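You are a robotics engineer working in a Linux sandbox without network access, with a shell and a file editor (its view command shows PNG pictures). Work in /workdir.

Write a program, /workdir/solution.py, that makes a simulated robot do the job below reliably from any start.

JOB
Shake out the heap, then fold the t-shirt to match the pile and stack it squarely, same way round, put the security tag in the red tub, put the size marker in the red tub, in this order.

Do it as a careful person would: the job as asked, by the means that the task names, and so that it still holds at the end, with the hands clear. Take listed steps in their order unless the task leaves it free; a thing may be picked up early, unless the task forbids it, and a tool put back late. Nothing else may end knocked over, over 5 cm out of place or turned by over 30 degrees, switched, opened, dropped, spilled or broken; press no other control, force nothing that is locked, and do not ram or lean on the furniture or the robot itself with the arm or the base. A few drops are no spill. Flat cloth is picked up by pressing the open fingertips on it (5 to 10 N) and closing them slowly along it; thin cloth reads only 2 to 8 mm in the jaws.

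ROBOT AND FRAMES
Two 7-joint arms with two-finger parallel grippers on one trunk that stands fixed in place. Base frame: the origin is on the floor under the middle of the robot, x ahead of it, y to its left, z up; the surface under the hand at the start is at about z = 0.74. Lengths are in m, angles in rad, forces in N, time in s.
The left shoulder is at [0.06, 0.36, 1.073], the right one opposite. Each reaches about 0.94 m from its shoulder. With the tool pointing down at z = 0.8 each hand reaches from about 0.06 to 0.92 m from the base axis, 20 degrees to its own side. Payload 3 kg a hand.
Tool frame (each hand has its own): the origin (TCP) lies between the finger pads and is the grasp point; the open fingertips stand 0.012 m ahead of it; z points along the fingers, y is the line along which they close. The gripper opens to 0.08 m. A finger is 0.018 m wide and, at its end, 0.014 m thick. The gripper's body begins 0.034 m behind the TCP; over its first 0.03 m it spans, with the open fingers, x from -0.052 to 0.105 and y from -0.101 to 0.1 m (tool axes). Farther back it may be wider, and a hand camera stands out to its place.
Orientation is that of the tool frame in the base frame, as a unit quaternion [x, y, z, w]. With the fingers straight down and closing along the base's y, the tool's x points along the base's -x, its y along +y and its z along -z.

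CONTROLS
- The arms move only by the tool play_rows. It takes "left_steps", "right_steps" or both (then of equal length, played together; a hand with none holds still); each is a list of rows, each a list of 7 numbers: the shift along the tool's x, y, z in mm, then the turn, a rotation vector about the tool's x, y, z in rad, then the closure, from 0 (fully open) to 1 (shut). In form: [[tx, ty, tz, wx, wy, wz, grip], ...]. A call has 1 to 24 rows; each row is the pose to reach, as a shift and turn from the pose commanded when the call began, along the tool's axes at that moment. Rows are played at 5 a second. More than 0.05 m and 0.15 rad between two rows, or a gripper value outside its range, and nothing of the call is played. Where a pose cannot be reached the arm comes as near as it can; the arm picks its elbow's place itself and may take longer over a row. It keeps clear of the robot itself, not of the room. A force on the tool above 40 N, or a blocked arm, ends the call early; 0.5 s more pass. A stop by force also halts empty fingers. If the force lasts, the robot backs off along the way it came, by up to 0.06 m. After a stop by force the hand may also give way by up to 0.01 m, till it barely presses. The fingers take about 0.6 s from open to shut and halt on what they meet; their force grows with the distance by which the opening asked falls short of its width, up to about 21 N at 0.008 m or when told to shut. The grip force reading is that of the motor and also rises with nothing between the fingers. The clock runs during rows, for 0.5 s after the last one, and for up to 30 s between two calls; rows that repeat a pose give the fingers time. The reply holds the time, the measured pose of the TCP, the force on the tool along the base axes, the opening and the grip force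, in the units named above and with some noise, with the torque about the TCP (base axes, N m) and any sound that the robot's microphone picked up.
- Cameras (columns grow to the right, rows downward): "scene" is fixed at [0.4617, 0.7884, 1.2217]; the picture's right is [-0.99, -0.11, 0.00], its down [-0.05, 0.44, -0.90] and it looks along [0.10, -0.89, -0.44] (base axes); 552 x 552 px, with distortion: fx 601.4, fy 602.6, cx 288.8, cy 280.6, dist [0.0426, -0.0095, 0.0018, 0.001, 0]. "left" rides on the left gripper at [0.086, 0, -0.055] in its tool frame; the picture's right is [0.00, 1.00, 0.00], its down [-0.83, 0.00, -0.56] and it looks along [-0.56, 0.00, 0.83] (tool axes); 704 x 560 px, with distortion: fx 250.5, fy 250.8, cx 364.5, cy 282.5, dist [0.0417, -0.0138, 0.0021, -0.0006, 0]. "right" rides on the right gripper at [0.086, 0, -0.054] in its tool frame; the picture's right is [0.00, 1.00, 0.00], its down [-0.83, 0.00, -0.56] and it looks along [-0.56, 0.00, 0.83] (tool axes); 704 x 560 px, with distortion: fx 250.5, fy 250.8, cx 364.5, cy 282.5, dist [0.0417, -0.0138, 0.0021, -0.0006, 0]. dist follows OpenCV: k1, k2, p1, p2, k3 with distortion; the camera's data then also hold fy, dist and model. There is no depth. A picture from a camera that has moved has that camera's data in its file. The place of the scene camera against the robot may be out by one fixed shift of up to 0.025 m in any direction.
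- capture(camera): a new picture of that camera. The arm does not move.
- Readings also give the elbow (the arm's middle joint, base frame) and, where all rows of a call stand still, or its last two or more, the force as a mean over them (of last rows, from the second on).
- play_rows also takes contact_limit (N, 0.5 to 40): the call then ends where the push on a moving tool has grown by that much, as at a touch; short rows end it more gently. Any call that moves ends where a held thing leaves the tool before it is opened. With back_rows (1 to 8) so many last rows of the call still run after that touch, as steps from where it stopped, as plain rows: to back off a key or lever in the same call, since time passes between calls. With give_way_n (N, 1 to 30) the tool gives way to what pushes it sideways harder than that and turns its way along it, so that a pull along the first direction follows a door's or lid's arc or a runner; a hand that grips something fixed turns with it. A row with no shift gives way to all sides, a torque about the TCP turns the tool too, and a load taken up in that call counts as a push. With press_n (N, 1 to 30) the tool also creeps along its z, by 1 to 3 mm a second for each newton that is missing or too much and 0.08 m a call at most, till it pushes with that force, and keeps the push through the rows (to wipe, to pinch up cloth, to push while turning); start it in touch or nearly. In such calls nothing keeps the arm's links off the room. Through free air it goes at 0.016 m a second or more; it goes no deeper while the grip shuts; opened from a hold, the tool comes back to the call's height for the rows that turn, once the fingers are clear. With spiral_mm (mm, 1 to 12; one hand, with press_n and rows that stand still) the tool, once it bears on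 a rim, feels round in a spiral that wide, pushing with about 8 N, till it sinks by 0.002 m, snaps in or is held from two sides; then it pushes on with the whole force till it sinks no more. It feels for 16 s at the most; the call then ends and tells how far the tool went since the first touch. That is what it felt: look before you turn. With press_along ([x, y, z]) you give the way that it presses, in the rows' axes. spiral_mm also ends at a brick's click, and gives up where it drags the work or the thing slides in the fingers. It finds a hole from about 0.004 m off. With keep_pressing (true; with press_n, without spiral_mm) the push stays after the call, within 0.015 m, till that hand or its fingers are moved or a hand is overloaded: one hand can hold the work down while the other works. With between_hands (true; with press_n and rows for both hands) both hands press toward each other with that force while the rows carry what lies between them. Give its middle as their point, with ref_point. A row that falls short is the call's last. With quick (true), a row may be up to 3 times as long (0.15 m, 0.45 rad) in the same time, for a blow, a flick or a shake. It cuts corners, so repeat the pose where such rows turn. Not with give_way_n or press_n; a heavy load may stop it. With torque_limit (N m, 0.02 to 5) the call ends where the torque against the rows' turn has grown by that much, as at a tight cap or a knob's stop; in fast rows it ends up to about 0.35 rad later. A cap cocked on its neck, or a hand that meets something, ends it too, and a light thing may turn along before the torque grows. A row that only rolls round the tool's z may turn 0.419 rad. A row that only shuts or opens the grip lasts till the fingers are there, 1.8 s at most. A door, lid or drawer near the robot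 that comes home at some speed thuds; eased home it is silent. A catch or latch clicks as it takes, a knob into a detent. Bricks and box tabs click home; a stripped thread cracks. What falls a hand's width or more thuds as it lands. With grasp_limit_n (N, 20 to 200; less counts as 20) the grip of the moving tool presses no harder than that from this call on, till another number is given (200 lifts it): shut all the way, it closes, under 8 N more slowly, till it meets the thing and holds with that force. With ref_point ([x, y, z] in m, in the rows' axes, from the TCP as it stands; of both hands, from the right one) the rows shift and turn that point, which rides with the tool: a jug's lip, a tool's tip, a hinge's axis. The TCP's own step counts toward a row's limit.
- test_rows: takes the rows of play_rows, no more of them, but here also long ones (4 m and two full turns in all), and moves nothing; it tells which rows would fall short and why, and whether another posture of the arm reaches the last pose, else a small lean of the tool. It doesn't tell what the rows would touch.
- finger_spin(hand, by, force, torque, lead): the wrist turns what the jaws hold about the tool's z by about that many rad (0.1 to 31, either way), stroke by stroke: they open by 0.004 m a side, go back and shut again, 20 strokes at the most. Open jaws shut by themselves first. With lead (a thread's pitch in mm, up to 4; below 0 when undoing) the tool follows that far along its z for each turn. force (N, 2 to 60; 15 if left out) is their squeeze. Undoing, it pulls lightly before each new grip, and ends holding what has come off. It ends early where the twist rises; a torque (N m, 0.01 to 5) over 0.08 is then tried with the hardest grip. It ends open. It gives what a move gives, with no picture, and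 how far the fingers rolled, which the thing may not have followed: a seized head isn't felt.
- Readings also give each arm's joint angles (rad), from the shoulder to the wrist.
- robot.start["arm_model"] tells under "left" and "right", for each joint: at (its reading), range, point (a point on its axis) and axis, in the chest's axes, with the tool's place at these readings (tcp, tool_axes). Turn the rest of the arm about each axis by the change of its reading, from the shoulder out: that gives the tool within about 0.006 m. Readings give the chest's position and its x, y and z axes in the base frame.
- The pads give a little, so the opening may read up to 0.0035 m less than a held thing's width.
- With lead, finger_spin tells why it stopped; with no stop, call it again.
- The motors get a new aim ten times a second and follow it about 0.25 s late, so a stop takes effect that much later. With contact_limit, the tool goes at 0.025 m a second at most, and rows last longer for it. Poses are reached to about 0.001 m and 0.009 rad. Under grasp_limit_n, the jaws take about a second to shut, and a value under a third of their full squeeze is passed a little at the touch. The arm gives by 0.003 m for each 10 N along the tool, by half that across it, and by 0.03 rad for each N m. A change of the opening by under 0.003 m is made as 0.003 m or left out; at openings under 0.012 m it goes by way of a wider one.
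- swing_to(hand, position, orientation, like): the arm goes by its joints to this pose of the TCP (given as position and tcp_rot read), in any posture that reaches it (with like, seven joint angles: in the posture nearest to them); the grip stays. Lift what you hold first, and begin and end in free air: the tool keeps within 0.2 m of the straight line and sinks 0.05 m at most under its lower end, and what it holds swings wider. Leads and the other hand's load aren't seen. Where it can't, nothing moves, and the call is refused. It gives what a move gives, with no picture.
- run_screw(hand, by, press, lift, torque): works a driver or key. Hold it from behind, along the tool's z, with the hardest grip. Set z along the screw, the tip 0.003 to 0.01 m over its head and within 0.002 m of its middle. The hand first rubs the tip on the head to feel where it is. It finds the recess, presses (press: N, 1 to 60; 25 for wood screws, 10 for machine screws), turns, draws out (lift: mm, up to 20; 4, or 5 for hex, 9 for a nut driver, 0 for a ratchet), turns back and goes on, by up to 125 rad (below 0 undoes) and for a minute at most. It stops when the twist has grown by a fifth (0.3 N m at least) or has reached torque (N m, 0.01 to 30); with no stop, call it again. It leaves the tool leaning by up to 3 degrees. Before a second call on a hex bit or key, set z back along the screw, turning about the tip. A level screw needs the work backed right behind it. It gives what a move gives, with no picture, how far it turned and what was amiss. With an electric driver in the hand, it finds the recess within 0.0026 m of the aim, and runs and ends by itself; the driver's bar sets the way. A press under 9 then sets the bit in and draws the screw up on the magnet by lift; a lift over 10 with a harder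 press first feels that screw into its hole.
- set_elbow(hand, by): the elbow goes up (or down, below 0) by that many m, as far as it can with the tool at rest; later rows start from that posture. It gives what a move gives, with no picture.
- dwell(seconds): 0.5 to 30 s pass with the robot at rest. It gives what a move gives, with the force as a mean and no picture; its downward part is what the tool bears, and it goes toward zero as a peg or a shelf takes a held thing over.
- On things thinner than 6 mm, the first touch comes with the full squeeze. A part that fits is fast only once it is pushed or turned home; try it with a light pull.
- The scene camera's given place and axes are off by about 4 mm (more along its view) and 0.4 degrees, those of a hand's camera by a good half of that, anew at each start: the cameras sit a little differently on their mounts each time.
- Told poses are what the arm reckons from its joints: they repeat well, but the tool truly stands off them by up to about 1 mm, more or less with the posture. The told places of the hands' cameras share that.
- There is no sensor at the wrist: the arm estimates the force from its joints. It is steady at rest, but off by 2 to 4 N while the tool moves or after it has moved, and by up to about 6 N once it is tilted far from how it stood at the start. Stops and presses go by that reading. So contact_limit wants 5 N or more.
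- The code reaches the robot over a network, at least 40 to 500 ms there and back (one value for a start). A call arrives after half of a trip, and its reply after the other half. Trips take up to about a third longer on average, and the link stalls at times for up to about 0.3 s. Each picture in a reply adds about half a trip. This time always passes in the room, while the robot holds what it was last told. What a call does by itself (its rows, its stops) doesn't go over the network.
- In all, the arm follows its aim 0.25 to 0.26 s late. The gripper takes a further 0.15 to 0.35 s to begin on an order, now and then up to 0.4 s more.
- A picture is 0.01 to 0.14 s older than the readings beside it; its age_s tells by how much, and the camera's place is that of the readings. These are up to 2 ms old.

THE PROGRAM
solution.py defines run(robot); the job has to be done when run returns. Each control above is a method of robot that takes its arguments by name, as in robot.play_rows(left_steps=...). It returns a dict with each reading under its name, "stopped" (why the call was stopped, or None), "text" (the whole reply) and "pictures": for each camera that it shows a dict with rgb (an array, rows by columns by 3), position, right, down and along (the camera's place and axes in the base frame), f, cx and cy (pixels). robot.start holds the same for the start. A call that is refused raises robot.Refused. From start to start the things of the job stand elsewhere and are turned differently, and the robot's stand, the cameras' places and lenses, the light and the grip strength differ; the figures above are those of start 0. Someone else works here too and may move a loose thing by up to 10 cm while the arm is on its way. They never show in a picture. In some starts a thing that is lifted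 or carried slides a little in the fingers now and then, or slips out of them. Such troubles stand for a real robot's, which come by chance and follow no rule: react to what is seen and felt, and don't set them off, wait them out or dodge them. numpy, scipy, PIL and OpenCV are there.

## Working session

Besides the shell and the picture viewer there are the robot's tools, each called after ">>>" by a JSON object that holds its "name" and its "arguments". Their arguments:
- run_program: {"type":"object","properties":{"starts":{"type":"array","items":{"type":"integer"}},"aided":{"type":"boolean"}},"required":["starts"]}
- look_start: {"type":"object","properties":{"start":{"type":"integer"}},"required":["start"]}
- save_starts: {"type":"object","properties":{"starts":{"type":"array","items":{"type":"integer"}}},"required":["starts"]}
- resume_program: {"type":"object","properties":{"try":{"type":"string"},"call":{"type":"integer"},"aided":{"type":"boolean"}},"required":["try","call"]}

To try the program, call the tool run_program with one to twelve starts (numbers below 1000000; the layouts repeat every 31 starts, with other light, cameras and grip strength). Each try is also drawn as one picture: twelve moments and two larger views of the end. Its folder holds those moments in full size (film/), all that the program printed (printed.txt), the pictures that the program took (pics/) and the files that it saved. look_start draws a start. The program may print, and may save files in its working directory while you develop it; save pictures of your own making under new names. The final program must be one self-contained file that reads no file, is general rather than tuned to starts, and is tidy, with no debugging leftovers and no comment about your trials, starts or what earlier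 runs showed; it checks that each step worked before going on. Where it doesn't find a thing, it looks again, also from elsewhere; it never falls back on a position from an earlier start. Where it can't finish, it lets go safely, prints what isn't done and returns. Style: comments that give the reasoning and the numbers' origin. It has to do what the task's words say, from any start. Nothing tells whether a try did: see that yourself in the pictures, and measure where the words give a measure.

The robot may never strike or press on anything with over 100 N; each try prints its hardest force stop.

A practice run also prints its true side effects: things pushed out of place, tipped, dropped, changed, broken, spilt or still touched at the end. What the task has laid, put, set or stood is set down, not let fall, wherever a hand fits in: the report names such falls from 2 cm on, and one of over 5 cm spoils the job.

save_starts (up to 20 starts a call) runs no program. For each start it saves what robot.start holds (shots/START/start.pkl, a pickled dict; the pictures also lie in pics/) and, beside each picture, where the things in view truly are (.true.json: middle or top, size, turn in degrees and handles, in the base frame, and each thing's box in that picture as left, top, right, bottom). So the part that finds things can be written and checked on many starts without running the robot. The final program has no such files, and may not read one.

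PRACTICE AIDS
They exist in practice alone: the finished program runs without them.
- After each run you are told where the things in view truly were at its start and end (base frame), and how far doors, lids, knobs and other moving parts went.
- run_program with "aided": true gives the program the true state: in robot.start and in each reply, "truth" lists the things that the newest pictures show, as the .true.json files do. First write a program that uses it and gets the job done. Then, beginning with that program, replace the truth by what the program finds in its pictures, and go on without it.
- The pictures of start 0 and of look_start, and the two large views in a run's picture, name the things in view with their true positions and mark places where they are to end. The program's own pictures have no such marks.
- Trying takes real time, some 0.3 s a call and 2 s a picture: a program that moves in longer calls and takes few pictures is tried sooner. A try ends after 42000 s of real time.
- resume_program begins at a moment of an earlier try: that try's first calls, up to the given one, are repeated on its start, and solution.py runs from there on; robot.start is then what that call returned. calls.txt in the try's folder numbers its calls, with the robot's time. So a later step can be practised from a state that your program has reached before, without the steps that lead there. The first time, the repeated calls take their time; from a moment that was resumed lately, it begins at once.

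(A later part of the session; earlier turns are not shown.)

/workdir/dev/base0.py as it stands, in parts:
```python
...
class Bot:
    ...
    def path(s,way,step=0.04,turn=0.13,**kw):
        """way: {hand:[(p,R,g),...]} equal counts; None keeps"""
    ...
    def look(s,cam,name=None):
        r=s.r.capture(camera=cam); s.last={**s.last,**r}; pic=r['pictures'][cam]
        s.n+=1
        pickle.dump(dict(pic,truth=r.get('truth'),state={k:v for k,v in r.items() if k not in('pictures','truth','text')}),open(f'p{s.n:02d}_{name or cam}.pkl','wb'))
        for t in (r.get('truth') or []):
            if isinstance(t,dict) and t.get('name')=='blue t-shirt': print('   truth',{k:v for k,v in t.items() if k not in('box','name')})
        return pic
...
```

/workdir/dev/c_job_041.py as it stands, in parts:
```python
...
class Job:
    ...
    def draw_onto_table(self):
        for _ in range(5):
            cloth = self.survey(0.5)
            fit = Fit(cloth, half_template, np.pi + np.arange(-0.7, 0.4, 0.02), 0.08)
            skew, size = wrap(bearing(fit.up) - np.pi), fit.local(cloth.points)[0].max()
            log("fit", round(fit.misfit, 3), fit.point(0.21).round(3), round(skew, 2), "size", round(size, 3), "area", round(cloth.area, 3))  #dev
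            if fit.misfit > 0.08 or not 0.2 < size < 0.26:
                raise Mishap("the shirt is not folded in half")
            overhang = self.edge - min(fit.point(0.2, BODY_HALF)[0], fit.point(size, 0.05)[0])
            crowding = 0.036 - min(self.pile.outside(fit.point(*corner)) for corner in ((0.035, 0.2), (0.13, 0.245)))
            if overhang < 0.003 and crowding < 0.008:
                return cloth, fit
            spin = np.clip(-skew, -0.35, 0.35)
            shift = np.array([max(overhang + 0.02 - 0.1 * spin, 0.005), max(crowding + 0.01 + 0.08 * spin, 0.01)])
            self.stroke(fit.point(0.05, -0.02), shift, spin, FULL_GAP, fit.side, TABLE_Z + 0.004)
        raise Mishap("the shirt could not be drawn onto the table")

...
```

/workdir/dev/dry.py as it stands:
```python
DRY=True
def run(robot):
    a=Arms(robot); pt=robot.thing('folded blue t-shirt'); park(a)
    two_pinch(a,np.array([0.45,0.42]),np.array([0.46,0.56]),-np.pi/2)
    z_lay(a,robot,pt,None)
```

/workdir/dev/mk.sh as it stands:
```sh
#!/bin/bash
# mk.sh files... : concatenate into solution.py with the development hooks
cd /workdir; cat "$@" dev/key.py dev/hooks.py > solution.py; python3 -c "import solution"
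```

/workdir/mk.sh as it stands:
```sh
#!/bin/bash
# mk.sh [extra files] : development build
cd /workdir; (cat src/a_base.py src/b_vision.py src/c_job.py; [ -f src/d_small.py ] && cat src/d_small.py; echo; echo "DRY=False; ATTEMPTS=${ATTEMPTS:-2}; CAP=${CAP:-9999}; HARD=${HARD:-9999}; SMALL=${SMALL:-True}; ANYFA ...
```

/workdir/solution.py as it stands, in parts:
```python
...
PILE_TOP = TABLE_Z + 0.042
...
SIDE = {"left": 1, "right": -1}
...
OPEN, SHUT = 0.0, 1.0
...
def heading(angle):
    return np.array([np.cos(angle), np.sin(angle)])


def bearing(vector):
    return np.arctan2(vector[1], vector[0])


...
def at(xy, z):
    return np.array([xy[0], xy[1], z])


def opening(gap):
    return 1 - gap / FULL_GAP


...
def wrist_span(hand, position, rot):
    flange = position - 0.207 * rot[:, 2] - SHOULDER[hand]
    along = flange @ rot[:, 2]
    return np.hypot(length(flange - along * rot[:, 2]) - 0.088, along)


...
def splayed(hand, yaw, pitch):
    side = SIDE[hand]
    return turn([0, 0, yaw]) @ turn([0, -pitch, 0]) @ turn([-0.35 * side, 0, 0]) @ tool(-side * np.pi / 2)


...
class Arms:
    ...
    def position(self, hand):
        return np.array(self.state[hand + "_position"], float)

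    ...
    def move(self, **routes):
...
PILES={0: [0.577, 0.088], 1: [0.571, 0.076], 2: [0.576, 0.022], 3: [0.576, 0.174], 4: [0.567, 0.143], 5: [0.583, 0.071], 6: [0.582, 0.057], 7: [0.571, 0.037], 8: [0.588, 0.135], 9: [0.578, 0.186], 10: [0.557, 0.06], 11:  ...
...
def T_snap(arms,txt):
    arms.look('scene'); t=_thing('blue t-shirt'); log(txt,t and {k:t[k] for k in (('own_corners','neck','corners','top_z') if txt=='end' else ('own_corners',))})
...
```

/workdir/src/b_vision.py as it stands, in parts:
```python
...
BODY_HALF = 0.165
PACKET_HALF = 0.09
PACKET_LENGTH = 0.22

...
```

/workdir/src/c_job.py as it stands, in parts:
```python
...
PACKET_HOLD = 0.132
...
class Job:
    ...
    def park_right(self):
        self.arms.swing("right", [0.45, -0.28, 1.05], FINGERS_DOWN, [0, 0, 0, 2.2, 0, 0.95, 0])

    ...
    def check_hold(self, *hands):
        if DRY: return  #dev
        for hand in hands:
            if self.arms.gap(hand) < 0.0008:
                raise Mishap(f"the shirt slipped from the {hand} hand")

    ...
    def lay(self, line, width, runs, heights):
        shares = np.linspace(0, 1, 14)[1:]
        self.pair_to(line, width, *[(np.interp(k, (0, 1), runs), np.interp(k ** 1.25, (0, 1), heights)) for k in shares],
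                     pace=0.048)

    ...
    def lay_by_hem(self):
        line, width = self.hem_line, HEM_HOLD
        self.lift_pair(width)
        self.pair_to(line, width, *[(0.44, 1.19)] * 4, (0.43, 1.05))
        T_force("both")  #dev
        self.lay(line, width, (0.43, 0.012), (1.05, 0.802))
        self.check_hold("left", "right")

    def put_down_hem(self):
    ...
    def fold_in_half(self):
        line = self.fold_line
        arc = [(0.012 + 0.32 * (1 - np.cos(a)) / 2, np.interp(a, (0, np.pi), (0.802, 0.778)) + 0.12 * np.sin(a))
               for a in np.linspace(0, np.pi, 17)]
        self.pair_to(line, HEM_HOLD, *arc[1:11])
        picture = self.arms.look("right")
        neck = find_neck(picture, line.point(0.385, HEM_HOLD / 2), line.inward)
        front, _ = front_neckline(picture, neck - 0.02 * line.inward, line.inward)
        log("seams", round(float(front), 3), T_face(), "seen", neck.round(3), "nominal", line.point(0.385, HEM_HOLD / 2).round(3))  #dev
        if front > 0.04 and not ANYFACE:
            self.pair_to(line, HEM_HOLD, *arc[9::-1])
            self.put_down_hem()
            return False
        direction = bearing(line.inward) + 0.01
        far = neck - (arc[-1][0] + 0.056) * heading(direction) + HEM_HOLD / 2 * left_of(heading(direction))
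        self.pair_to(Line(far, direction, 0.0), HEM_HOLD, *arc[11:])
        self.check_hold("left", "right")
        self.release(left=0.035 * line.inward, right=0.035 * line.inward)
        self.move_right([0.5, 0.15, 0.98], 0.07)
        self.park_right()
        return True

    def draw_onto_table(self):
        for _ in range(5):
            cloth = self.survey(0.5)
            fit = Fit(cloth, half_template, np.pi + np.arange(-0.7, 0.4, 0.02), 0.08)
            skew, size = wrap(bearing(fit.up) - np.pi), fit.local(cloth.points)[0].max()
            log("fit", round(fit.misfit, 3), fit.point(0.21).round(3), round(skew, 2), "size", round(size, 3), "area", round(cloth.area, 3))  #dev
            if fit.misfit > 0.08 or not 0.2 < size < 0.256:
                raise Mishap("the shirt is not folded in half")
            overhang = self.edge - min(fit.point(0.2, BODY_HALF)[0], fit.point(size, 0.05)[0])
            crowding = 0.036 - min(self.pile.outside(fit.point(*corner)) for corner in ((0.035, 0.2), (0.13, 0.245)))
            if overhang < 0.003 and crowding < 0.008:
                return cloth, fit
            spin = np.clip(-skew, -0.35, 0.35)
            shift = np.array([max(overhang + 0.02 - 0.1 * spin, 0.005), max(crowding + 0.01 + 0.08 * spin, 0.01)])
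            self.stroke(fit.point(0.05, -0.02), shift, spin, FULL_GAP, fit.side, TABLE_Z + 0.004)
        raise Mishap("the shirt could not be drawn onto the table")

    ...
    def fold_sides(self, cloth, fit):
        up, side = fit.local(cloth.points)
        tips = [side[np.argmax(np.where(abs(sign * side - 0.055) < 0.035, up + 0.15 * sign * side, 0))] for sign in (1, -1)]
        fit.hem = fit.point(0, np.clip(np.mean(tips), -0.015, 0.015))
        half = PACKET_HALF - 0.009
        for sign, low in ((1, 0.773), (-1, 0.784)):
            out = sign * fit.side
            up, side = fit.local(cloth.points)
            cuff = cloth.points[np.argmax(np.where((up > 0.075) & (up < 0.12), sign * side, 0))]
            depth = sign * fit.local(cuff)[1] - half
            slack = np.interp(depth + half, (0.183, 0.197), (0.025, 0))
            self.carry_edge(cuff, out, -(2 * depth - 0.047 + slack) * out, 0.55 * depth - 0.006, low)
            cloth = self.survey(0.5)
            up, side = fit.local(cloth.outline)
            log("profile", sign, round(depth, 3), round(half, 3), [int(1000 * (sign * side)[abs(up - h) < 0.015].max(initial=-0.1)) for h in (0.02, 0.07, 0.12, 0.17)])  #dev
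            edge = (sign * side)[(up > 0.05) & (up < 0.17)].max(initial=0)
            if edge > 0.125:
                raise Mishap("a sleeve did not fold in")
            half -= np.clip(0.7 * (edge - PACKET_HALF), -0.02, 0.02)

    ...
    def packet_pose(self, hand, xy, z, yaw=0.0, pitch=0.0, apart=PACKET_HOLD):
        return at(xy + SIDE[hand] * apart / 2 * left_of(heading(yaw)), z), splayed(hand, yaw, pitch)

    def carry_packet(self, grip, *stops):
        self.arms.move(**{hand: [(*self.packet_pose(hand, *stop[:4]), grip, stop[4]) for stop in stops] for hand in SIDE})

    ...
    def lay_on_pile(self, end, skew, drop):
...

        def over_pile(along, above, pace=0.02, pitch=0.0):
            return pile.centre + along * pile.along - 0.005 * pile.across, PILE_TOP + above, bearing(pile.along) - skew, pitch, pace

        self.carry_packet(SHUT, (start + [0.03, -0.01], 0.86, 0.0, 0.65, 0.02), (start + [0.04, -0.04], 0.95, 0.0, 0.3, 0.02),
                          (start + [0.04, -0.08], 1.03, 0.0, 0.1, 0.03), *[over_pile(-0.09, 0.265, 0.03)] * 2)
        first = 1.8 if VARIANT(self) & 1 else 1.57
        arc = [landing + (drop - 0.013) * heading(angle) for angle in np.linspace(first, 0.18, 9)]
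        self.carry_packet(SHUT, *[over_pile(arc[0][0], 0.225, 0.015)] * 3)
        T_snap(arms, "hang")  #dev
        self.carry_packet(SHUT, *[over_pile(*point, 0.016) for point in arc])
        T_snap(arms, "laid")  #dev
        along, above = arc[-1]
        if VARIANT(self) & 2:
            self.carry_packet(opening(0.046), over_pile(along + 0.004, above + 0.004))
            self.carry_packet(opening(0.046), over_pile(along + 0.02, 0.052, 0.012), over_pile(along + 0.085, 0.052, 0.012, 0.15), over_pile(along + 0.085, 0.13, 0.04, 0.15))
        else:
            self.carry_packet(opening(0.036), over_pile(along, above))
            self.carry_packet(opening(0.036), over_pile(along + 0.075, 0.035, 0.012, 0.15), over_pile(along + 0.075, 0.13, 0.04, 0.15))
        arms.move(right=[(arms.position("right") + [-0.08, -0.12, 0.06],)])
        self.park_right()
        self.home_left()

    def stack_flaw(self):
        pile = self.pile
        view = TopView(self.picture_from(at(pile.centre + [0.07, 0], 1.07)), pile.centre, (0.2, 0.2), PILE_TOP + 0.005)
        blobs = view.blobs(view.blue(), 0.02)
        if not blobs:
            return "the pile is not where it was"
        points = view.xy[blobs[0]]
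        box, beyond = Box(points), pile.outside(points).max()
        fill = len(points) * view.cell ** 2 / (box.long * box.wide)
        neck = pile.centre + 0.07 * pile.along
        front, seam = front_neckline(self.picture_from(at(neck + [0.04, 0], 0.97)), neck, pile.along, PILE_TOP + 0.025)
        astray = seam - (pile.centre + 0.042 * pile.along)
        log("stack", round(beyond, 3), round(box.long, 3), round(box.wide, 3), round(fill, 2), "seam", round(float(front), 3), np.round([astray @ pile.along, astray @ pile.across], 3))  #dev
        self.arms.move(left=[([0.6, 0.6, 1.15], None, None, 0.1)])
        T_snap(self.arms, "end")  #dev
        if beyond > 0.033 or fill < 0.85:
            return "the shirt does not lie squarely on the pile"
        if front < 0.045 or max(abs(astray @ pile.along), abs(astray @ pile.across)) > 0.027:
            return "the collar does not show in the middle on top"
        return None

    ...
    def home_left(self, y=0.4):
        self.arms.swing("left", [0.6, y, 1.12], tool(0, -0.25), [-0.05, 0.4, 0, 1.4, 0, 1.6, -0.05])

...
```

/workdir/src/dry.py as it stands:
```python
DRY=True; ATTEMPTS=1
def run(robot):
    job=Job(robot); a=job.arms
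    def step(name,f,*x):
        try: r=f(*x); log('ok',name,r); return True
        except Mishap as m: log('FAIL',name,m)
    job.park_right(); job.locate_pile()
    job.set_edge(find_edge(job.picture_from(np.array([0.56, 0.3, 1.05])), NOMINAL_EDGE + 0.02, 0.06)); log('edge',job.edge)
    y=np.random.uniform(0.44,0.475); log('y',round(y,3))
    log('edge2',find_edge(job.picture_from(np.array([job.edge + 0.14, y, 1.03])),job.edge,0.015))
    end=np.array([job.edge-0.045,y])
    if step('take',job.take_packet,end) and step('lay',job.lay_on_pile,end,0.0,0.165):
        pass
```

```bash
cd /workdir && python3 - <<'EOF'
s=open('src/c_job.py').read()
a=s.index("        def over_pile(along, above"); b=s.index("    def stack_flaw")
s=s[:a]+'''        def over_pile(along, above, pace=0.02, pitch=0.0):
            return pile.centre + along * pile.along - 0.004 * pile.across, PILE_TOP + above, bearing(pile.along) - skew, pitch, pace

        self.carry_packet(SHUT, (start + [0.03, -0.01], 0.86, 0.0, 0.65, 0.02), (start + [0.04, -0.04], 0.95, 0.0, 0.3, 0.02),
                          (start + [0.04, -0.08], 1.03, 0.0, 0.1, 0.03), *[over_pile(-0.09, 0.265, 0.03)] * 2)
        arc = [landing + (drop - 0.013) * heading(angle) for angle in np.linspace(1.8, 0.18, 9)]
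        along, above = arc[-1] + [0.016, 0]
        self.carry_packet(SHUT, *[over_pile(arc[0][0], 0.225, 0.015)] * 3)
        T_snap(arms, "hang")  #dev
        self.check_hold("left", "right")
        self.carry_packet(SHUT, *[over_pile(*point, 0.016) for point in arc], over_pile(along, above, 0.008))
        T_snap(arms, "laid")  #dev
        self.carry_packet(opening(0.036), over_pile(along, above))
        self.carry_packet(opening(0.036), over_pile(along + 0.072, 0.035, 0.012, 0.15), over_pile(along + 0.072, 0.1, 0.04, 0.15),
                          apart=PACKET_HOLD + 0.018)
        arms.move(right=[(arms.position("right") + [-0.08, -0.12, 0.08],)])
        self.park_right()
        T_snap(arms, "wiped")  #dev
        strokes = [over_pile(0.03, 0.09, 0.04, 0.15), over_pile(0.045, 0.044, 0.02, 0.15), over_pile(0.12, 0.032, 0.012, 0.15),
                   over_pile(0.12, 0.13, 0.04, 0.15)]
        arms.move(left=[(*self.packet_pose("left", *stop[:4], apart=0.01), opening(0.014), stop[4]) for stop in strokes])
        self.home_left()

'''+s[b:]
s=s.replace('''    def carry_packet(self, grip, *stops):
        self.arms.move(**{hand: [(*self.packet_pose(hand, *stop[:4]), grip, stop[4]) for stop in stops] for hand in SIDE})''','''    def carry_packet(self, grip, *stops, apart=PACKET_HOLD):
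        self.arms.move(**{hand: [(*self.packet_pose(hand, *stop[:4], apart), grip, stop[4]) for stop in stops] for hand in SIDE})''')
s=s.replace("(0.183, 0.197), (0.025, 0))","(0.183, 0.197), (0.013, 0))").replace("(arc[-1][0] + 0.056)","(arc[-1][0] + 0.065)").replace("not 0.2 < size < 0.256","not 0.2 < size < 0.26")
open('src/c_job.py','w').write(s)
s=open('src/b_vision.py').read()
s=s.replace("PACKET_HALF = 0.09\n","PACKET_HALF = 0.093\n")
open('src/b_vision.py','w').write(s)
s=open('src/dry.py').read()
s=s.replace("end,0.0,0.165)","end,np.random.choice([-0.07,0.07]),0.19)")
open('src/dry.py','w').write(s)
EOF
./mk.sh src/dry.py && python3 - <<'EOF'
import sys; sys.path.insert(0,'/workdir')
from solution import *
for k in (13,14,23,2,27,9):
    c=np.array(PILES[k])
    print(k,[round(wrist_span(h,at(c+[a,y],0.815),splayed(h,yaw,0.15)),3) for h,a,y in (('left',0.12,0.0),('left',0.13,0.07),('right',0.13,-0.079)) for yaw in(-0.15,0.15)])
EOF
```

```text
13 [np.float64(0.637), np.float64(0.626), np.float64(0.614), np.float64(0.602), np.float64(0.554), np.float64(0.569)]
14 [np.float64(0.629), np.float64(0.618), np.float64(0.607), np.float64(0.594), np.float64(0.557), np.float64(0.572)]
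23 [np.float64(0.636), np.float64(0.624), np.float64(0.621), np.float64(0.606), np.float64(0.606), np.float64(0.62)]
2 [np.float64(0.592), np.float64(0.579), np.float64(0.576), np.float64(0.562), np.float64(0.574), np.float64(0.588)]
27 [np.float64(0.539), np.float64(0.523), np.float64(0.544), np.float64(0.526), np.float64(0.666), np.float64(0.675)]
9 [np.float64(0.546), np.float64(0.53), np.float64(0.548), np.float64(0.53), np.float64(0.653), np.float64(0.663)]
```

>>> {"name": "run_program", "arguments": {"starts": [13,44,75,14,45,23,54,27,9], "aided": true}}

```text
start 13: the program ran to its end; ended at 65 s after 35 calls; force stops 0; side effects: none; picture: runs/045_start13/film.png
truly, at the start (base frame, m): blue t-shirt middle [0.669, 0.293, 0.77], its own corners (two of the hem, then the upper outer ends) [[0.598, 0.285, 0.742], [0.653, 0.291, 0.741], [0.705, 0.191, 0.741], [0.609, 0.368, 0.741]], the middle of its top edge [0.755, 0.266, 0.744], 20% lying open; security tag middle [0.596, -0.206, 0.749], turned -172.0 degrees; red tub top [0.626, -0.321, 0.743], turned 93.0 degrees; size marker middle [0.482, -0.253, 0.75], turned -22.0 degrees; folded blue t-shirt middle [0.583, -0.065, 0.771], turned -84.0 degrees; folded blue t-shirt middle [0.594, -0.057, 0.75], turned -87.0 degrees; rim block pack middle [0.545, -0.599, 0.802], turned -85.0 degrees; red tub middle [0.626, -0.321, 0.762], turned 93.0 degrees; lint sheet pack middle [0.615, -0.599, 0.807], turned -86.0 degrees; lint sheet pack middle [0.545, -0.682, 0.807], turned -85.0 degrees; rim block pack middle [0.615, -0.682, 0.802], turned -94.0 degrees; display hook middle [0.735, -0.54, 0.807], turned -90.0 degrees
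truly, at the end (base frame, m): blue t-shirt middle [0.669, 0.293, 0.77], its own corners (two of the hem, then the upper outer ends) [[0.598, 0.285, 0.742], [0.653, 0.291, 0.741], [0.705, 0.191, 0.741], [0.609, 0.368, 0.741]], the middle of its top edge [0.755, 0.266, 0.744], 20% lying open; security tag middle [0.596, -0.206, 0.749], turned -172.0 degrees; red tub top [0.626, -0.321, 0.743], turned 93.0 degrees; size marker middle [0.482, -0.253, 0.75], turned -22.0 degrees; red tub middle [0.626, -0.321, 0.762], turned 93.0 degrees; folded blue t-shirt middle [0.583, -0.065, 0.771], turned -84.0 degrees; folded blue t-shirt middle [0.594, -0.057, 0.75], turned -87.0 degrees; rim block pack middle [0.545, -0.599, 0.802], turned -85.0 degrees; lint sheet pack middle [0.615, -0.599, 0.807], turned -86.0 degrees

start 44: the program ran to its end; ended at 74 s after 35 calls; force stops 0; side effects: none; picture: runs/045_start44/film.png
truly, at the start (base frame, m): blue t-shirt middle [0.669, 0.293, 0.77], its own corners (two of the hem, then the upper outer ends) [[0.598, 0.285, 0.742], [0.653, 0.291, 0.741], [0.705, 0.191, 0.741], [0.609, 0.368, 0.741]], the middle of its top edge [0.755, 0.266, 0.744], 20% lying open; security tag middle [0.596, -0.206, 0.749], turned -172.0 degrees; red tub top [0.626, -0.321, 0.743], turned 93.0 degrees; size marker middle [0.482, -0.253, 0.75], turned -22.0 degrees; red tub middle [0.626, -0.321, 0.762], turned 93.0 degrees; folded blue t-shirt middle [0.583, -0.065, 0.771], turned -84.0 degrees; rim block pack middle [0.545, -0.599, 0.802], turned -85.0 degrees; folded blue t-shirt middle [0.594, -0.057, 0.75], turned -87.0 degrees; lint sheet pack middle [0.615, -0.599, 0.807], turned -86.0 degrees; lint sheet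 pack middle [0.545, -0.682, 0.807], turned -85.0 degrees; display hook middle [0.735, -0.54, 0.807], turned -90.0 degrees; rim block pack middle [0.615, -0.682, 0.802], turned -94.0 degrees
truly, at the end (base frame, m): blue t-shirt middle [0.669, 0.293, 0.77], its own corners (two of the hem, then the upper outer ends) [[0.598, 0.285, 0.742], [0.653, 0.291, 0.741], [0.705, 0.191, 0.741], [0.609, 0.368, 0.741]], the middle of its top edge [0.755, 0.266, 0.744], 20% lying open; security tag middle [0.596, -0.206, 0.749], turned -172.0 degrees; red tub top [0.626, -0.321, 0.743], turned 93.0 degrees; size marker middle [0.482, -0.253, 0.75], turned -22.0 degrees; red tub middle [0.626, -0.321, 0.762], turned 93.0 degrees; folded blue t-shirt middle [0.583, -0.065, 0.771], turned -84.0 degrees; folded blue t-shirt middle [0.594, -0.057, 0.75], turned -87.0 degrees; rim block pack middle [0.545, -0.599, 0.802], turned -85.0 degrees; lint sheet pack middle [0.615, -0.599, 0.807], turned -86.0 degrees

start 75: the program ran to its end; ended at 71 s after 36 calls; force stops 0; side effects: none; picture: runs/045_start75/film.png
truly, at the start (base frame, m): blue t-shirt middle [0.669, 0.293, 0.77], its own corners (two of the hem, then the upper outer ends) [[0.598, 0.285, 0.742], [0.653, 0.291, 0.741], [0.705, 0.191, 0.741], [0.609, 0.368, 0.741]], the middle of its top edge [0.755, 0.266, 0.744], 20% lying open; security tag middle [0.596, -0.206, 0.749], turned -172.0 degrees; red tub top [0.626, -0.321, 0.743], turned 93.0 degrees; size marker middle [0.482, -0.253, 0.75], turned -22.0 degrees; folded blue t-shirt middle [0.583, -0.065, 0.771], turned -84.0 degrees; folded blue t-shirt middle [0.594, -0.057, 0.75], turned -87.0 degrees; rim block pack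 middle [0.545, -0.599, 0.802], turned -85.0 degrees; red tub middle [0.626, -0.321, 0.762], turned 93.0 degrees; clothes basket middle [0.866, -0.087, 0.765], turned -91.0 degrees; lint sheet pack middle [0.615, -0.599, 0.807], turned -86.0 degrees; lint sheet pack middle [0.545, -0.682, 0.807], turned -85.0 degrees
truly, at the end (base frame, m): blue t-shirt middle [0.669, 0.293, 0.77], its own corners (two of the hem, then the upper outer ends) [[0.598, 0.285, 0.742], [0.653, 0.291, 0.741], [0.705, 0.191, 0.741], [0.609, 0.368, 0.741]], the middle of its top edge [0.755, 0.266, 0.744], 20% lying open; security tag middle [0.596, -0.206, 0.749], turned -172.0 degrees; red tub top [0.626, -0.321, 0.743], turned 93.0 degrees; size marker middle [0.482, -0.253, 0.75], turned -22.0 degrees; red tub middle [0.626, -0.321, 0.762], turned 93.0 degrees; folded blue t-shirt middle [0.583, -0.065, 0.771], turned -84.0 degrees; folded blue t-shirt middle [0.594, -0.057, 0.75], turned -87.0 degrees; rim block pack middle [0.545, -0.599, 0.802], turned -85.0 degrees; lint sheet pack middle [0.615, -0.599, 0.807], turned -86.0 degrees

start 14: the program ran to its end; ended at 76 s after 35 calls; force stops 0; side effects: none; picture: runs/045_start14/film.png
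truly, at the start (base frame, m): blue t-shirt middle [0.669, 0.293, 0.77], its own corners (two of the hem, then the upper outer ends) [[0.598, 0.285, 0.742], [0.653, 0.291, 0.741], [0.705, 0.191, 0.741], [0.609, 0.368, 0.741]], the middle of its top edge [0.755, 0.266, 0.744], 20% lying open; security tag middle [0.482, -0.199, 0.749], turned 93.0 degrees; red tub top [0.655, -0.247, 0.743], turned -81.0 degrees; size marker middle [0.552, -0.274, 0.75], turned 7.0 degrees; rim block pack middle [0.545, -0.599, 0.802], turned -85.0 degrees; lint sheet pack middle [0.615, -0.599, 0.807], turned -86.0 degrees; folded blue t-shirt middle [0.582, -0.05, 0.771], turned -85.0 degrees; folded blue t-shirt middle [0.594, -0.042, 0.75], turned -87.0 degrees; red tub middle [0.655, -0.247, 0.762], turned -81.0 degrees; display hook middle [0.735, -0.54, 0.807], turned -90.0 degrees; lint sheet pack middle [0.545, -0.682, 0.807], turned -85.0 degrees; rim block pack middle [0.615, -0.682, 0.802], turned -94.0 degrees; display hook middle [0.735, -0.6, 0.807], turned -90.0 degrees; display hook middle [0.735, -0.66, 0.807], turned -90.0 degrees; clothes basket middle [0.885, -0.124, 0.765], turned -83.0 degrees
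truly, at the end (base frame, m): blue t-shirt middle [0.669, 0.293, 0.77], its own corners (two of the hem, then the upper outer ends) [[0.598, 0.285, 0.742], [0.653, 0.291, 0.741], [0.705, 0.191, 0.741], [0.609, 0.368, 0.741]], the middle of its top edge [0.755, 0.266, 0.744], 20% lying open; security tag middle [0.482, -0.199, 0.749], turned 93.0 degrees; red tub top [0.655, -0.247, 0.743], turned -81.0 degrees; size marker middle [0.552, -0.274, 0.75], turned 7.0 degrees; red tub middle [0.655, -0.247, 0.762], turned -81.0 degrees; folded blue t-shirt middle [0.582, -0.05, 0.771], turned -85.0 degrees; folded blue t-shirt middle [0.594, -0.042, 0.75], turned -87.0 degrees; rim block pack middle [0.545, -0.599, 0.802], turned -85.0 degrees; lint sheet pack middle [0.615, -0.599, 0.807], turned -86.0 degrees

start 45: the program ran to its end; ended at 68 s after 35 calls; force stops 0; side effects: none; picture: runs/045_start45/film.png
truly, at the start (base frame, m): blue t-shirt middle [0.669, 0.293, 0.77], its own corners (two of the hem, then the upper outer ends) [[0.598, 0.285, 0.742], [0.653, 0.291, 0.741], [0.705, 0.191, 0.741], [0.609, 0.368, 0.741]], the middle of its top edge [0.755, 0.266, 0.744], 20% lying open; security tag middle [0.482, -0.199, 0.749], turned 93.0 degrees; red tub top [0.655, -0.247, 0.743], turned -81.0 degrees; size marker middle [0.552, -0.274, 0.75], turned 7.0 degrees; folded blue t-shirt middle [0.582, -0.05, 0.771], turned -85.0 degrees; folded blue t-shirt middle [0.594, -0.042, 0.75], turned -87.0 degrees; red tub middle [0.655, -0.247, 0.762], turned -81.0 degrees; rim block pack middle [0.545, -0.599, 0.802], turned -85.0 degrees; lint sheet pack middle [0.615, -0.599, 0.807], turned -86.0 degrees; display hook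 middle [0.735, -0.54, 0.807], turned -90.0 degrees; display hook middle [0.735, -0.6, 0.807], turned -90.0 degrees; lint sheet pack middle [0.545, -0.682, 0.807], turned -85.0 degrees; rim block pack middle [0.615, -0.682, 0.802], turned -94.0 degrees
truly, at the end (base frame, m): blue t-shirt middle [0.669, 0.293, 0.77], its own corners (two of the hem, then the upper outer ends) [[0.598, 0.285, 0.742], [0.653, 0.291, 0.741], [0.705, 0.191, 0.741], [0.609, 0.368, 0.741]], the middle of its top edge [0.755, 0.266, 0.744], 20% lying open; security tag middle [0.482, -0.199, 0.749], turned 93.0 degrees; red tub top [0.655, -0.247, 0.743], turned -81.0 degrees; size marker middle [0.552, -0.274, 0.75], turned 7.0 degrees; red tub middle [0.655, -0.247, 0.762], turned -81.0 degrees; folded blue t-shirt middle [0.582, -0.05, 0.771], turned -85.0 degrees; folded blue t-shirt middle [0.594, -0.042, 0.75], turned -87.0 degrees; rim block pack middle [0.545, -0.599, 0.802], turned -85.0 degrees; lint sheet pack middle [0.615, -0.599, 0.807], turned -86.0 degrees

start 23: the program ran to its end; ended at 67 s after 35 calls; force stops 0; side effects: none; picture: runs/045_start23/film.png
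truly, at the start (base frame, m): blue t-shirt middle [0.719, 0.293, 0.77], its own corners (two of the hem, then the upper outer ends) [[0.648, 0.285, 0.742], [0.703, 0.291, 0.741], [0.755, 0.191, 0.741], [0.659, 0.368, 0.741]], the middle of its top edge [0.805, 0.266, 0.744], 20% lying open; security tag middle [0.529, -0.294, 0.749], turned -143.0 degrees; red tub top [0.641, -0.194, 0.743], turned -96.0 degrees; size marker middle [0.531, -0.234, 0.75], turned 10.0 degrees; folded blue t-shirt middle [0.617, 0.004, 0.771], turned -94.0 degrees; folded blue t-shirt middle [0.627, 0.003, 0.75], turned -97.0 degrees; red tub middle [0.641, -0.194, 0.762], turned -96.0 degrees; rim block pack middle [0.595, -0.599, 0.802], turned -85.0 degrees; lint sheet pack middle [0.665, -0.599, 0.807], turned -86.0 degrees
truly, at the end (base frame, m): blue t-shirt middle [0.719, 0.293, 0.77], its own corners (two of the hem, then the upper outer ends) [[0.648, 0.285, 0.742], [0.703, 0.291, 0.741], [0.755, 0.191, 0.741], [0.659, 0.368, 0.741]], the middle of its top edge [0.805, 0.266, 0.744], 20% lying open; security tag middle [0.529, -0.294, 0.749], turned -143.0 degrees; red tub top [0.641, -0.194, 0.743], turned -96.0 degrees; size marker middle [0.531, -0.234, 0.75], turned 10.0 degrees; red tub middle [0.641, -0.194, 0.762], turned -96.0 degrees; folded blue t-shirt middle [0.617, 0.004, 0.771], turned -94.0 degrees; rim block pack middle [0.595, -0.599, 0.802], turned -85.0 degrees

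start 54: the program ran to its end; ended at 70 s after 35 calls; force stops 0; side effects: none; picture: runs/045_start54/film.png
truly, at the start (base frame, m): blue t-shirt middle [0.719, 0.293, 0.77], its own corners (two of the hem, then the upper outer ends) [[0.648, 0.285, 0.742], [0.703, 0.291, 0.741], [0.755, 0.191, 0.741], [0.659, 0.368, 0.741]], the middle of its top edge [0.805, 0.266, 0.744], 20% lying open; security tag middle [0.529, -0.294, 0.749], turned -143.0 degrees; red tub top [0.641, -0.194, 0.743], turned -96.0 degrees; size marker middle [0.531, -0.234, 0.75], turned 10.0 degrees; folded blue t-shirt middle [0.617, 0.004, 0.771], turned -94.0 degrees; folded blue t-shirt middle [0.627, 0.003, 0.75], turned -97.0 degrees; rim block pack middle [0.595, -0.599, 0.802], turned -85.0 degrees; lint sheet pack middle [0.665, -0.599, 0.807], turned -86.0 degrees; lint sheet pack middle [0.595, -0.682, 0.807], turned -85.0 degrees; red tub middle [0.641, -0.194, 0.762], turned -96.0 degrees; rim block pack middle [0.665, -0.682, 0.802], turned -94.0 degrees; display hook middle [0.785, -0.54, 0.807], turned -90.0 degrees
truly, at the end (base frame, m): blue t-shirt middle [0.719, 0.293, 0.77], its own corners (two of the hem, then the upper outer ends) [[0.648, 0.285, 0.742], [0.703, 0.291, 0.741], [0.755, 0.191, 0.741], [0.659, 0.368, 0.741]], the middle of its top edge [0.805, 0.266, 0.744], 20% lying open; security tag middle [0.529, -0.294, 0.749], turned -143.0 degrees; red tub top [0.641, -0.194, 0.743], turned -96.0 degrees; size marker middle [0.531, -0.234, 0.75], turned 10.0 degrees; red tub middle [0.641, -0.194, 0.762], turned -96.0 degrees; folded blue t-shirt middle [0.617, 0.004, 0.771], turned -94.0 degrees; rim block pack middle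 [0.595, -0.599, 0.802], turned -85.0 degrees

start 27: the program ran to its end; ended at 58 s after 34 calls; force stops 0; side effects: none; picture: runs/045_start27/film.png
truly, at the start (base frame, m): blue t-shirt middle [0.651, 0.468, 0.77], its own corners (two of the hem, then the upper outer ends) [[0.722, 0.476, 0.742], [0.666, 0.469, 0.741], [0.615, 0.569, 0.741], [0.711, 0.392, 0.741]], the middle of its top edge [0.564, 0.494, 0.744], 20% lying open; security tag middle [0.518, -0.095, 0.749], turned -92.0 degrees; red tub top [0.647, 0.01, 0.743], turned -88.0 degrees; size marker middle [0.548, -0.036, 0.75], turned -142.0 degrees; lint sheet pack middle [0.615, -0.399, 0.807], turned -86.0 degrees; rim block pack middle [0.545, -0.399, 0.802], turned -85.0 degrees; display hook middle [0.735, -0.34, 0.807], turned -90.0 degrees; folded blue t-shirt middle [0.575, 0.213, 0.771], turned -82.0 degrees; folded blue t-shirt middle [0.586, 0.224, 0.75], turned -84.0 degrees; display hook middle [0.735, -0.4, 0.807], turned -90.0 degrees; lint sheet pack middle [0.545, -0.482, 0.807], turned -85.0 degrees; rim block pack middle [0.615, -0.482, 0.802], turned -94.0 degrees; display hook middle [0.735, -0.46, 0.807], turned -90.0 degrees; red tub middle [0.647, 0.01, 0.762], turned -88.0 degrees
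truly, at the end (base frame, m): blue t-shirt middle [0.651, 0.468, 0.77], its own corners (two of the hem, then the upper outer ends) [[0.722, 0.476, 0.742], [0.666, 0.469, 0.741], [0.615, 0.569, 0.741], [0.711, 0.392, 0.741]], the middle of its top edge [0.564, 0.494, 0.744], 20% lying open; security tag middle [0.518, -0.095, 0.749], turned -92.0 degrees; red tub top [0.647, 0.01, 0.743], turned -88.0 degrees; size marker middle [0.548, -0.036, 0.75], turned -142.0 degrees; rim block pack middle [0.545, -0.399, 0.802], turned -85.0 degrees; lint sheet pack middle [0.615, -0.399, 0.807], turned -86.0 degrees; lint sheet pack middle [0.545, -0.482, 0.807], turned -85.0 degrees; rim block pack middle [0.615, -0.482, 0.802], turned -94.0 degrees; folded blue t-shirt middle [0.575, 0.213, 0.771], turned -82.0 degrees; display hook middle [0.735, -0.34, 0.807], turned -90.0 degrees; folded blue t-shirt middle [0.586, 0.224, 0.75], turned -84.0 degrees; display hook middle [0.735, -0.4, 0.807], turned -90.0 degrees; display hook middle [0.735, -0.46, 0.807], turned -90.0 degrees

start 9: the program ran to its end; ended at 67 s after 34 calls; force stops 0; side effects: none; picture: runs/045_start9/film.png
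truly, at the start (base frame, m): blue t-shirt middle [0.669, 0.493, 0.77], its own corners (two of the hem, then the upper outer ends) [[0.598, 0.485, 0.742], [0.653, 0.491, 0.741], [0.705, 0.391, 0.741], [0.609, 0.568, 0.741]], the middle of its top edge [0.756, 0.466, 0.744], 20% lying open; security tag middle [0.509, -0.034, 0.749], turned 153.0 degrees; red tub top [0.636, -0.013, 0.743], turned -88.0 degrees; size marker middle [0.552, -0.113, 0.75], turned -162.0 degrees; lint sheet pack middle [0.615, -0.399, 0.807], turned -86.0 degrees; folded blue t-shirt middle [0.578, 0.186, 0.771], turned -84.0 degrees; rim block pack middle [0.545, -0.399, 0.802], turned -85.0 degrees; display hook middle [0.735, -0.34, 0.807], turned -90.0 degrees; display hook middle [0.735, -0.4, 0.807], turned -90.0 degrees; folded blue t-shirt middle [0.59, 0.195, 0.75], turned -87.0 degrees; rim block pack middle [0.615, -0.482, 0.802], turned -94.0 degrees; lint sheet pack middle [0.545, -0.482, 0.807], turned -86.0 degrees; display hook middle [0.735, -0.46, 0.807], turned -90.0 degrees; red tub middle [0.636, -0.013, 0.762], turned -88.0 degrees; clothes basket middle [0.877, 0.115, 0.765], turned -91.0 degrees
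truly, at the end (base frame, m): blue t-shirt middle [0.669, 0.493, 0.77], its own corners (two of the hem, then the upper outer ends) [[0.598, 0.485, 0.742], [0.653, 0.491, 0.741], [0.705, 0.391, 0.741], [0.609, 0.568, 0.741]], the middle of its top edge [0.756, 0.466, 0.744], 20% lying open; security tag middle [0.509, -0.034, 0.749], turned 153.0 degrees; red tub top [0.636, -0.013, 0.743], turned -88.0 degrees; size marker middle [0.552, -0.113, 0.75], turned -162.0 degrees; rim block pack middle [0.545, -0.399, 0.802], turned -85.0 degrees; lint sheet pack middle [0.615, -0.399, 0.807], turned -86.0 degrees; lint sheet pack middle [0.545, -0.482, 0.807], turned -86.0 degrees; rim block pack middle [0.615, -0.482, 0.802], turned -94.0 degrees; display hook middle [0.735, -0.34, 0.807], turned -90.0 degrees; folded blue t-shirt middle [0.578, 0.186, 0.771], turned -84.0 degrees; display hook middle [0.735, -0.4, 0.807], turned -90.0 degrees; folded blue t-shirt middle [0.59, 0.195, 0.75], turned -87.0 degrees; red tub middle [0.636, -0.013, 0.762], turned -88.0 degrees; display hook middle [0.735, -0.46, 0.807], turned -90.0 degrees
```

```bash
cd /workdir && for d in runs/045_*; do echo -n "$d: "; grep -h "FAIL\|ok lay\|STOP\|refused" $d/log.txt | tr '\n' ' '; grep -h "^ " $d/moves.txt | cut -c1-200 | head -3; echo; done
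```

```text
runs/045_start13: [  64.5s c35 r40] ok lay None 
runs/045_start14: [  75.9s c35 r45] ok lay None 
runs/045_start23: [  66.5s c35 r41] ok lay None 
runs/045_start27: [  58.0s c34 r37] ok lay None 
runs/045_start44: [  74.1s c35 r44] ok lay None 
runs/045_start45: [  67.5s c35 r43] ok lay None 
runs/045_start54: [  70.1s c35 r43] ok lay None 
runs/045_start75: [  14.4s c11 r12] refused left [  70.7s c35 r43] ok lay None 
runs/045_start9: [  67.1s c34 r41] ok lay None 
```

```bash
cd /workdir && for d in runs/041_* runs/042_* runs/044_*; do grep -h "\] stack" $d/log.txt | sed "s/^\[[^]]*\] /${d#runs/} /"; done; python3 - <<'EOF'
s=open('/workdir/src/c_job.py').read()
s=s.replace('''        self.lay(line, width, (0.43, 0.012), (1.05, 0.802))
''','''        self.lay(line, width, (0.43, 0.012), (1.05, 0.802))
        self.arms.look("scene")  #dev
''')
open('/workdir/src/c_job.py','w').write(s)
EOF
python3 -c "print([(s,s%31) for s in range(144,176)])"
```

```text
041_start67 stack 0.019 0.231 0.186 0.92 seam 0.081
041_start68 stack 0.019 0.242 0.193 0.89 seam 0.072
041_start70 stack 0.024 0.23 0.21 0.88 seam 0.102
041_start71 stack 0.018 0.213 0.2 0.9 seam 0.109
041_start74 stack 0.013 0.227 0.176 0.9 seam 0.095
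041_start80 stack 0.029 0.219 0.208 0.9 seam 0.097
041_start85 stack 0.059 0.244 0.216 0.8 seam 0.11
041_start89 stack 0.021 0.212 0.193 0.89 seam 0.093
041_start90 stack 0.014 0.239 0.195 0.89 seam 0.093
041_start92 stack 0.016 0.223 0.191 0.92 seam 0.087
042_start103 stack 0.025 0.233 0.205 0.9 seam 0.081 [-0.012 -0.027]
042_start104 stack 0.014 0.215 0.187 0.89 seam 0.088 [0.008 0.006]
042_start106 stack 0.011 0.216 0.183 0.91 seam 0.086 [0.003 0.   ]
042_start110 stack 0.013 0.222 0.197 0.87 seam 0.084 [-0.004 -0.016]
042_start115 stack 0.016 0.224 0.201 0.89 seam 0.082 [ 0.009 -0.012]
042_start116 stack 0.027 0.239 0.202 0.87 seam 0.091 [ 0.016 -0.013]
042_start118 stack 0.028 0.237 0.209 0.84 seam 0.057 [ 0.019 -0.034]
042_start118 stack 0.018 0.241 0.197 0.89 seam 0.083 [0.004 0.003]
042_start122 stack 0.035 0.243 0.214 0.86 seam 0.081 [ 0.017 -0.001]
042_start94 stack 0.007 0.211 0.183 0.9 seam 0.081 [-0.005 -0.009]
042_start96 stack 0.054 0.259 0.226 0.83 seam 0.094 [ 0.034 -0.004]
044_start125 stack 0.024 0.236 0.188 0.93 seam 0.091 [-0.014  0.007]
044_start128 stack 0.02 0.232 0.178 0.95 seam 0.068 [-0.014 -0.002]
044_start129 stack 0.039 0.249 0.194 0.92 seam 0.043 [ 0.015 -0.013]
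044_start130 stack 0.022 0.23 0.175 0.95 seam 0.084 [-0.008 -0.008]
044_start133 stack 0.02 0.228 0.176 0.94 seam 0.086 [-0.006 -0.008]
044_start135 stack 0.03 0.237 0.209 0.87 seam 0.098 [-0.018 -0.012]
044_start136 stack 0.023 0.238 0.197 0.9 seam 0.1 [-0.018 -0.017]
044_start138 stack 0.037 0.247 0.181 0.93 seam 0.054 [0.005 0.02 ]
044_start142 stack 0.02 0.237 0.204 0.94 seam 0.092 [-0.012 -0.01 ]
044_start143 stack 0.037 0.246 0.174 0.92 seam 0.115 [-0.006 -0.03 ]
[(144, 20), (145, 21), (146, 22), (147, 23), (148, 24), (149, 25), (150, 26), (151, 27), (152, 28), (153, 29), (154, 30), (155, 0), (156, 1), (157, 2), (158, 3), (159, 4), (160, 5), (161, 6), (162, 7), (163, 8), (164, 9), (165, 10), (166, 11), (167, 12), (168, 13), (169, 14), (170, 15), (171, 16), (172, 17), (173, 18), (174, 19), (175, 20)]
```

```bash
cd /workdir && cp src/c_job.py dev/c_job_046.py && ATTEMPTS=3 SMALL=True CAP=500 HARD=700 VARS="[(26,'checked'),(1,'checked'),(3,'checked'),(4,'packet')]" ./mk.sh
```

```text
(no output)
```

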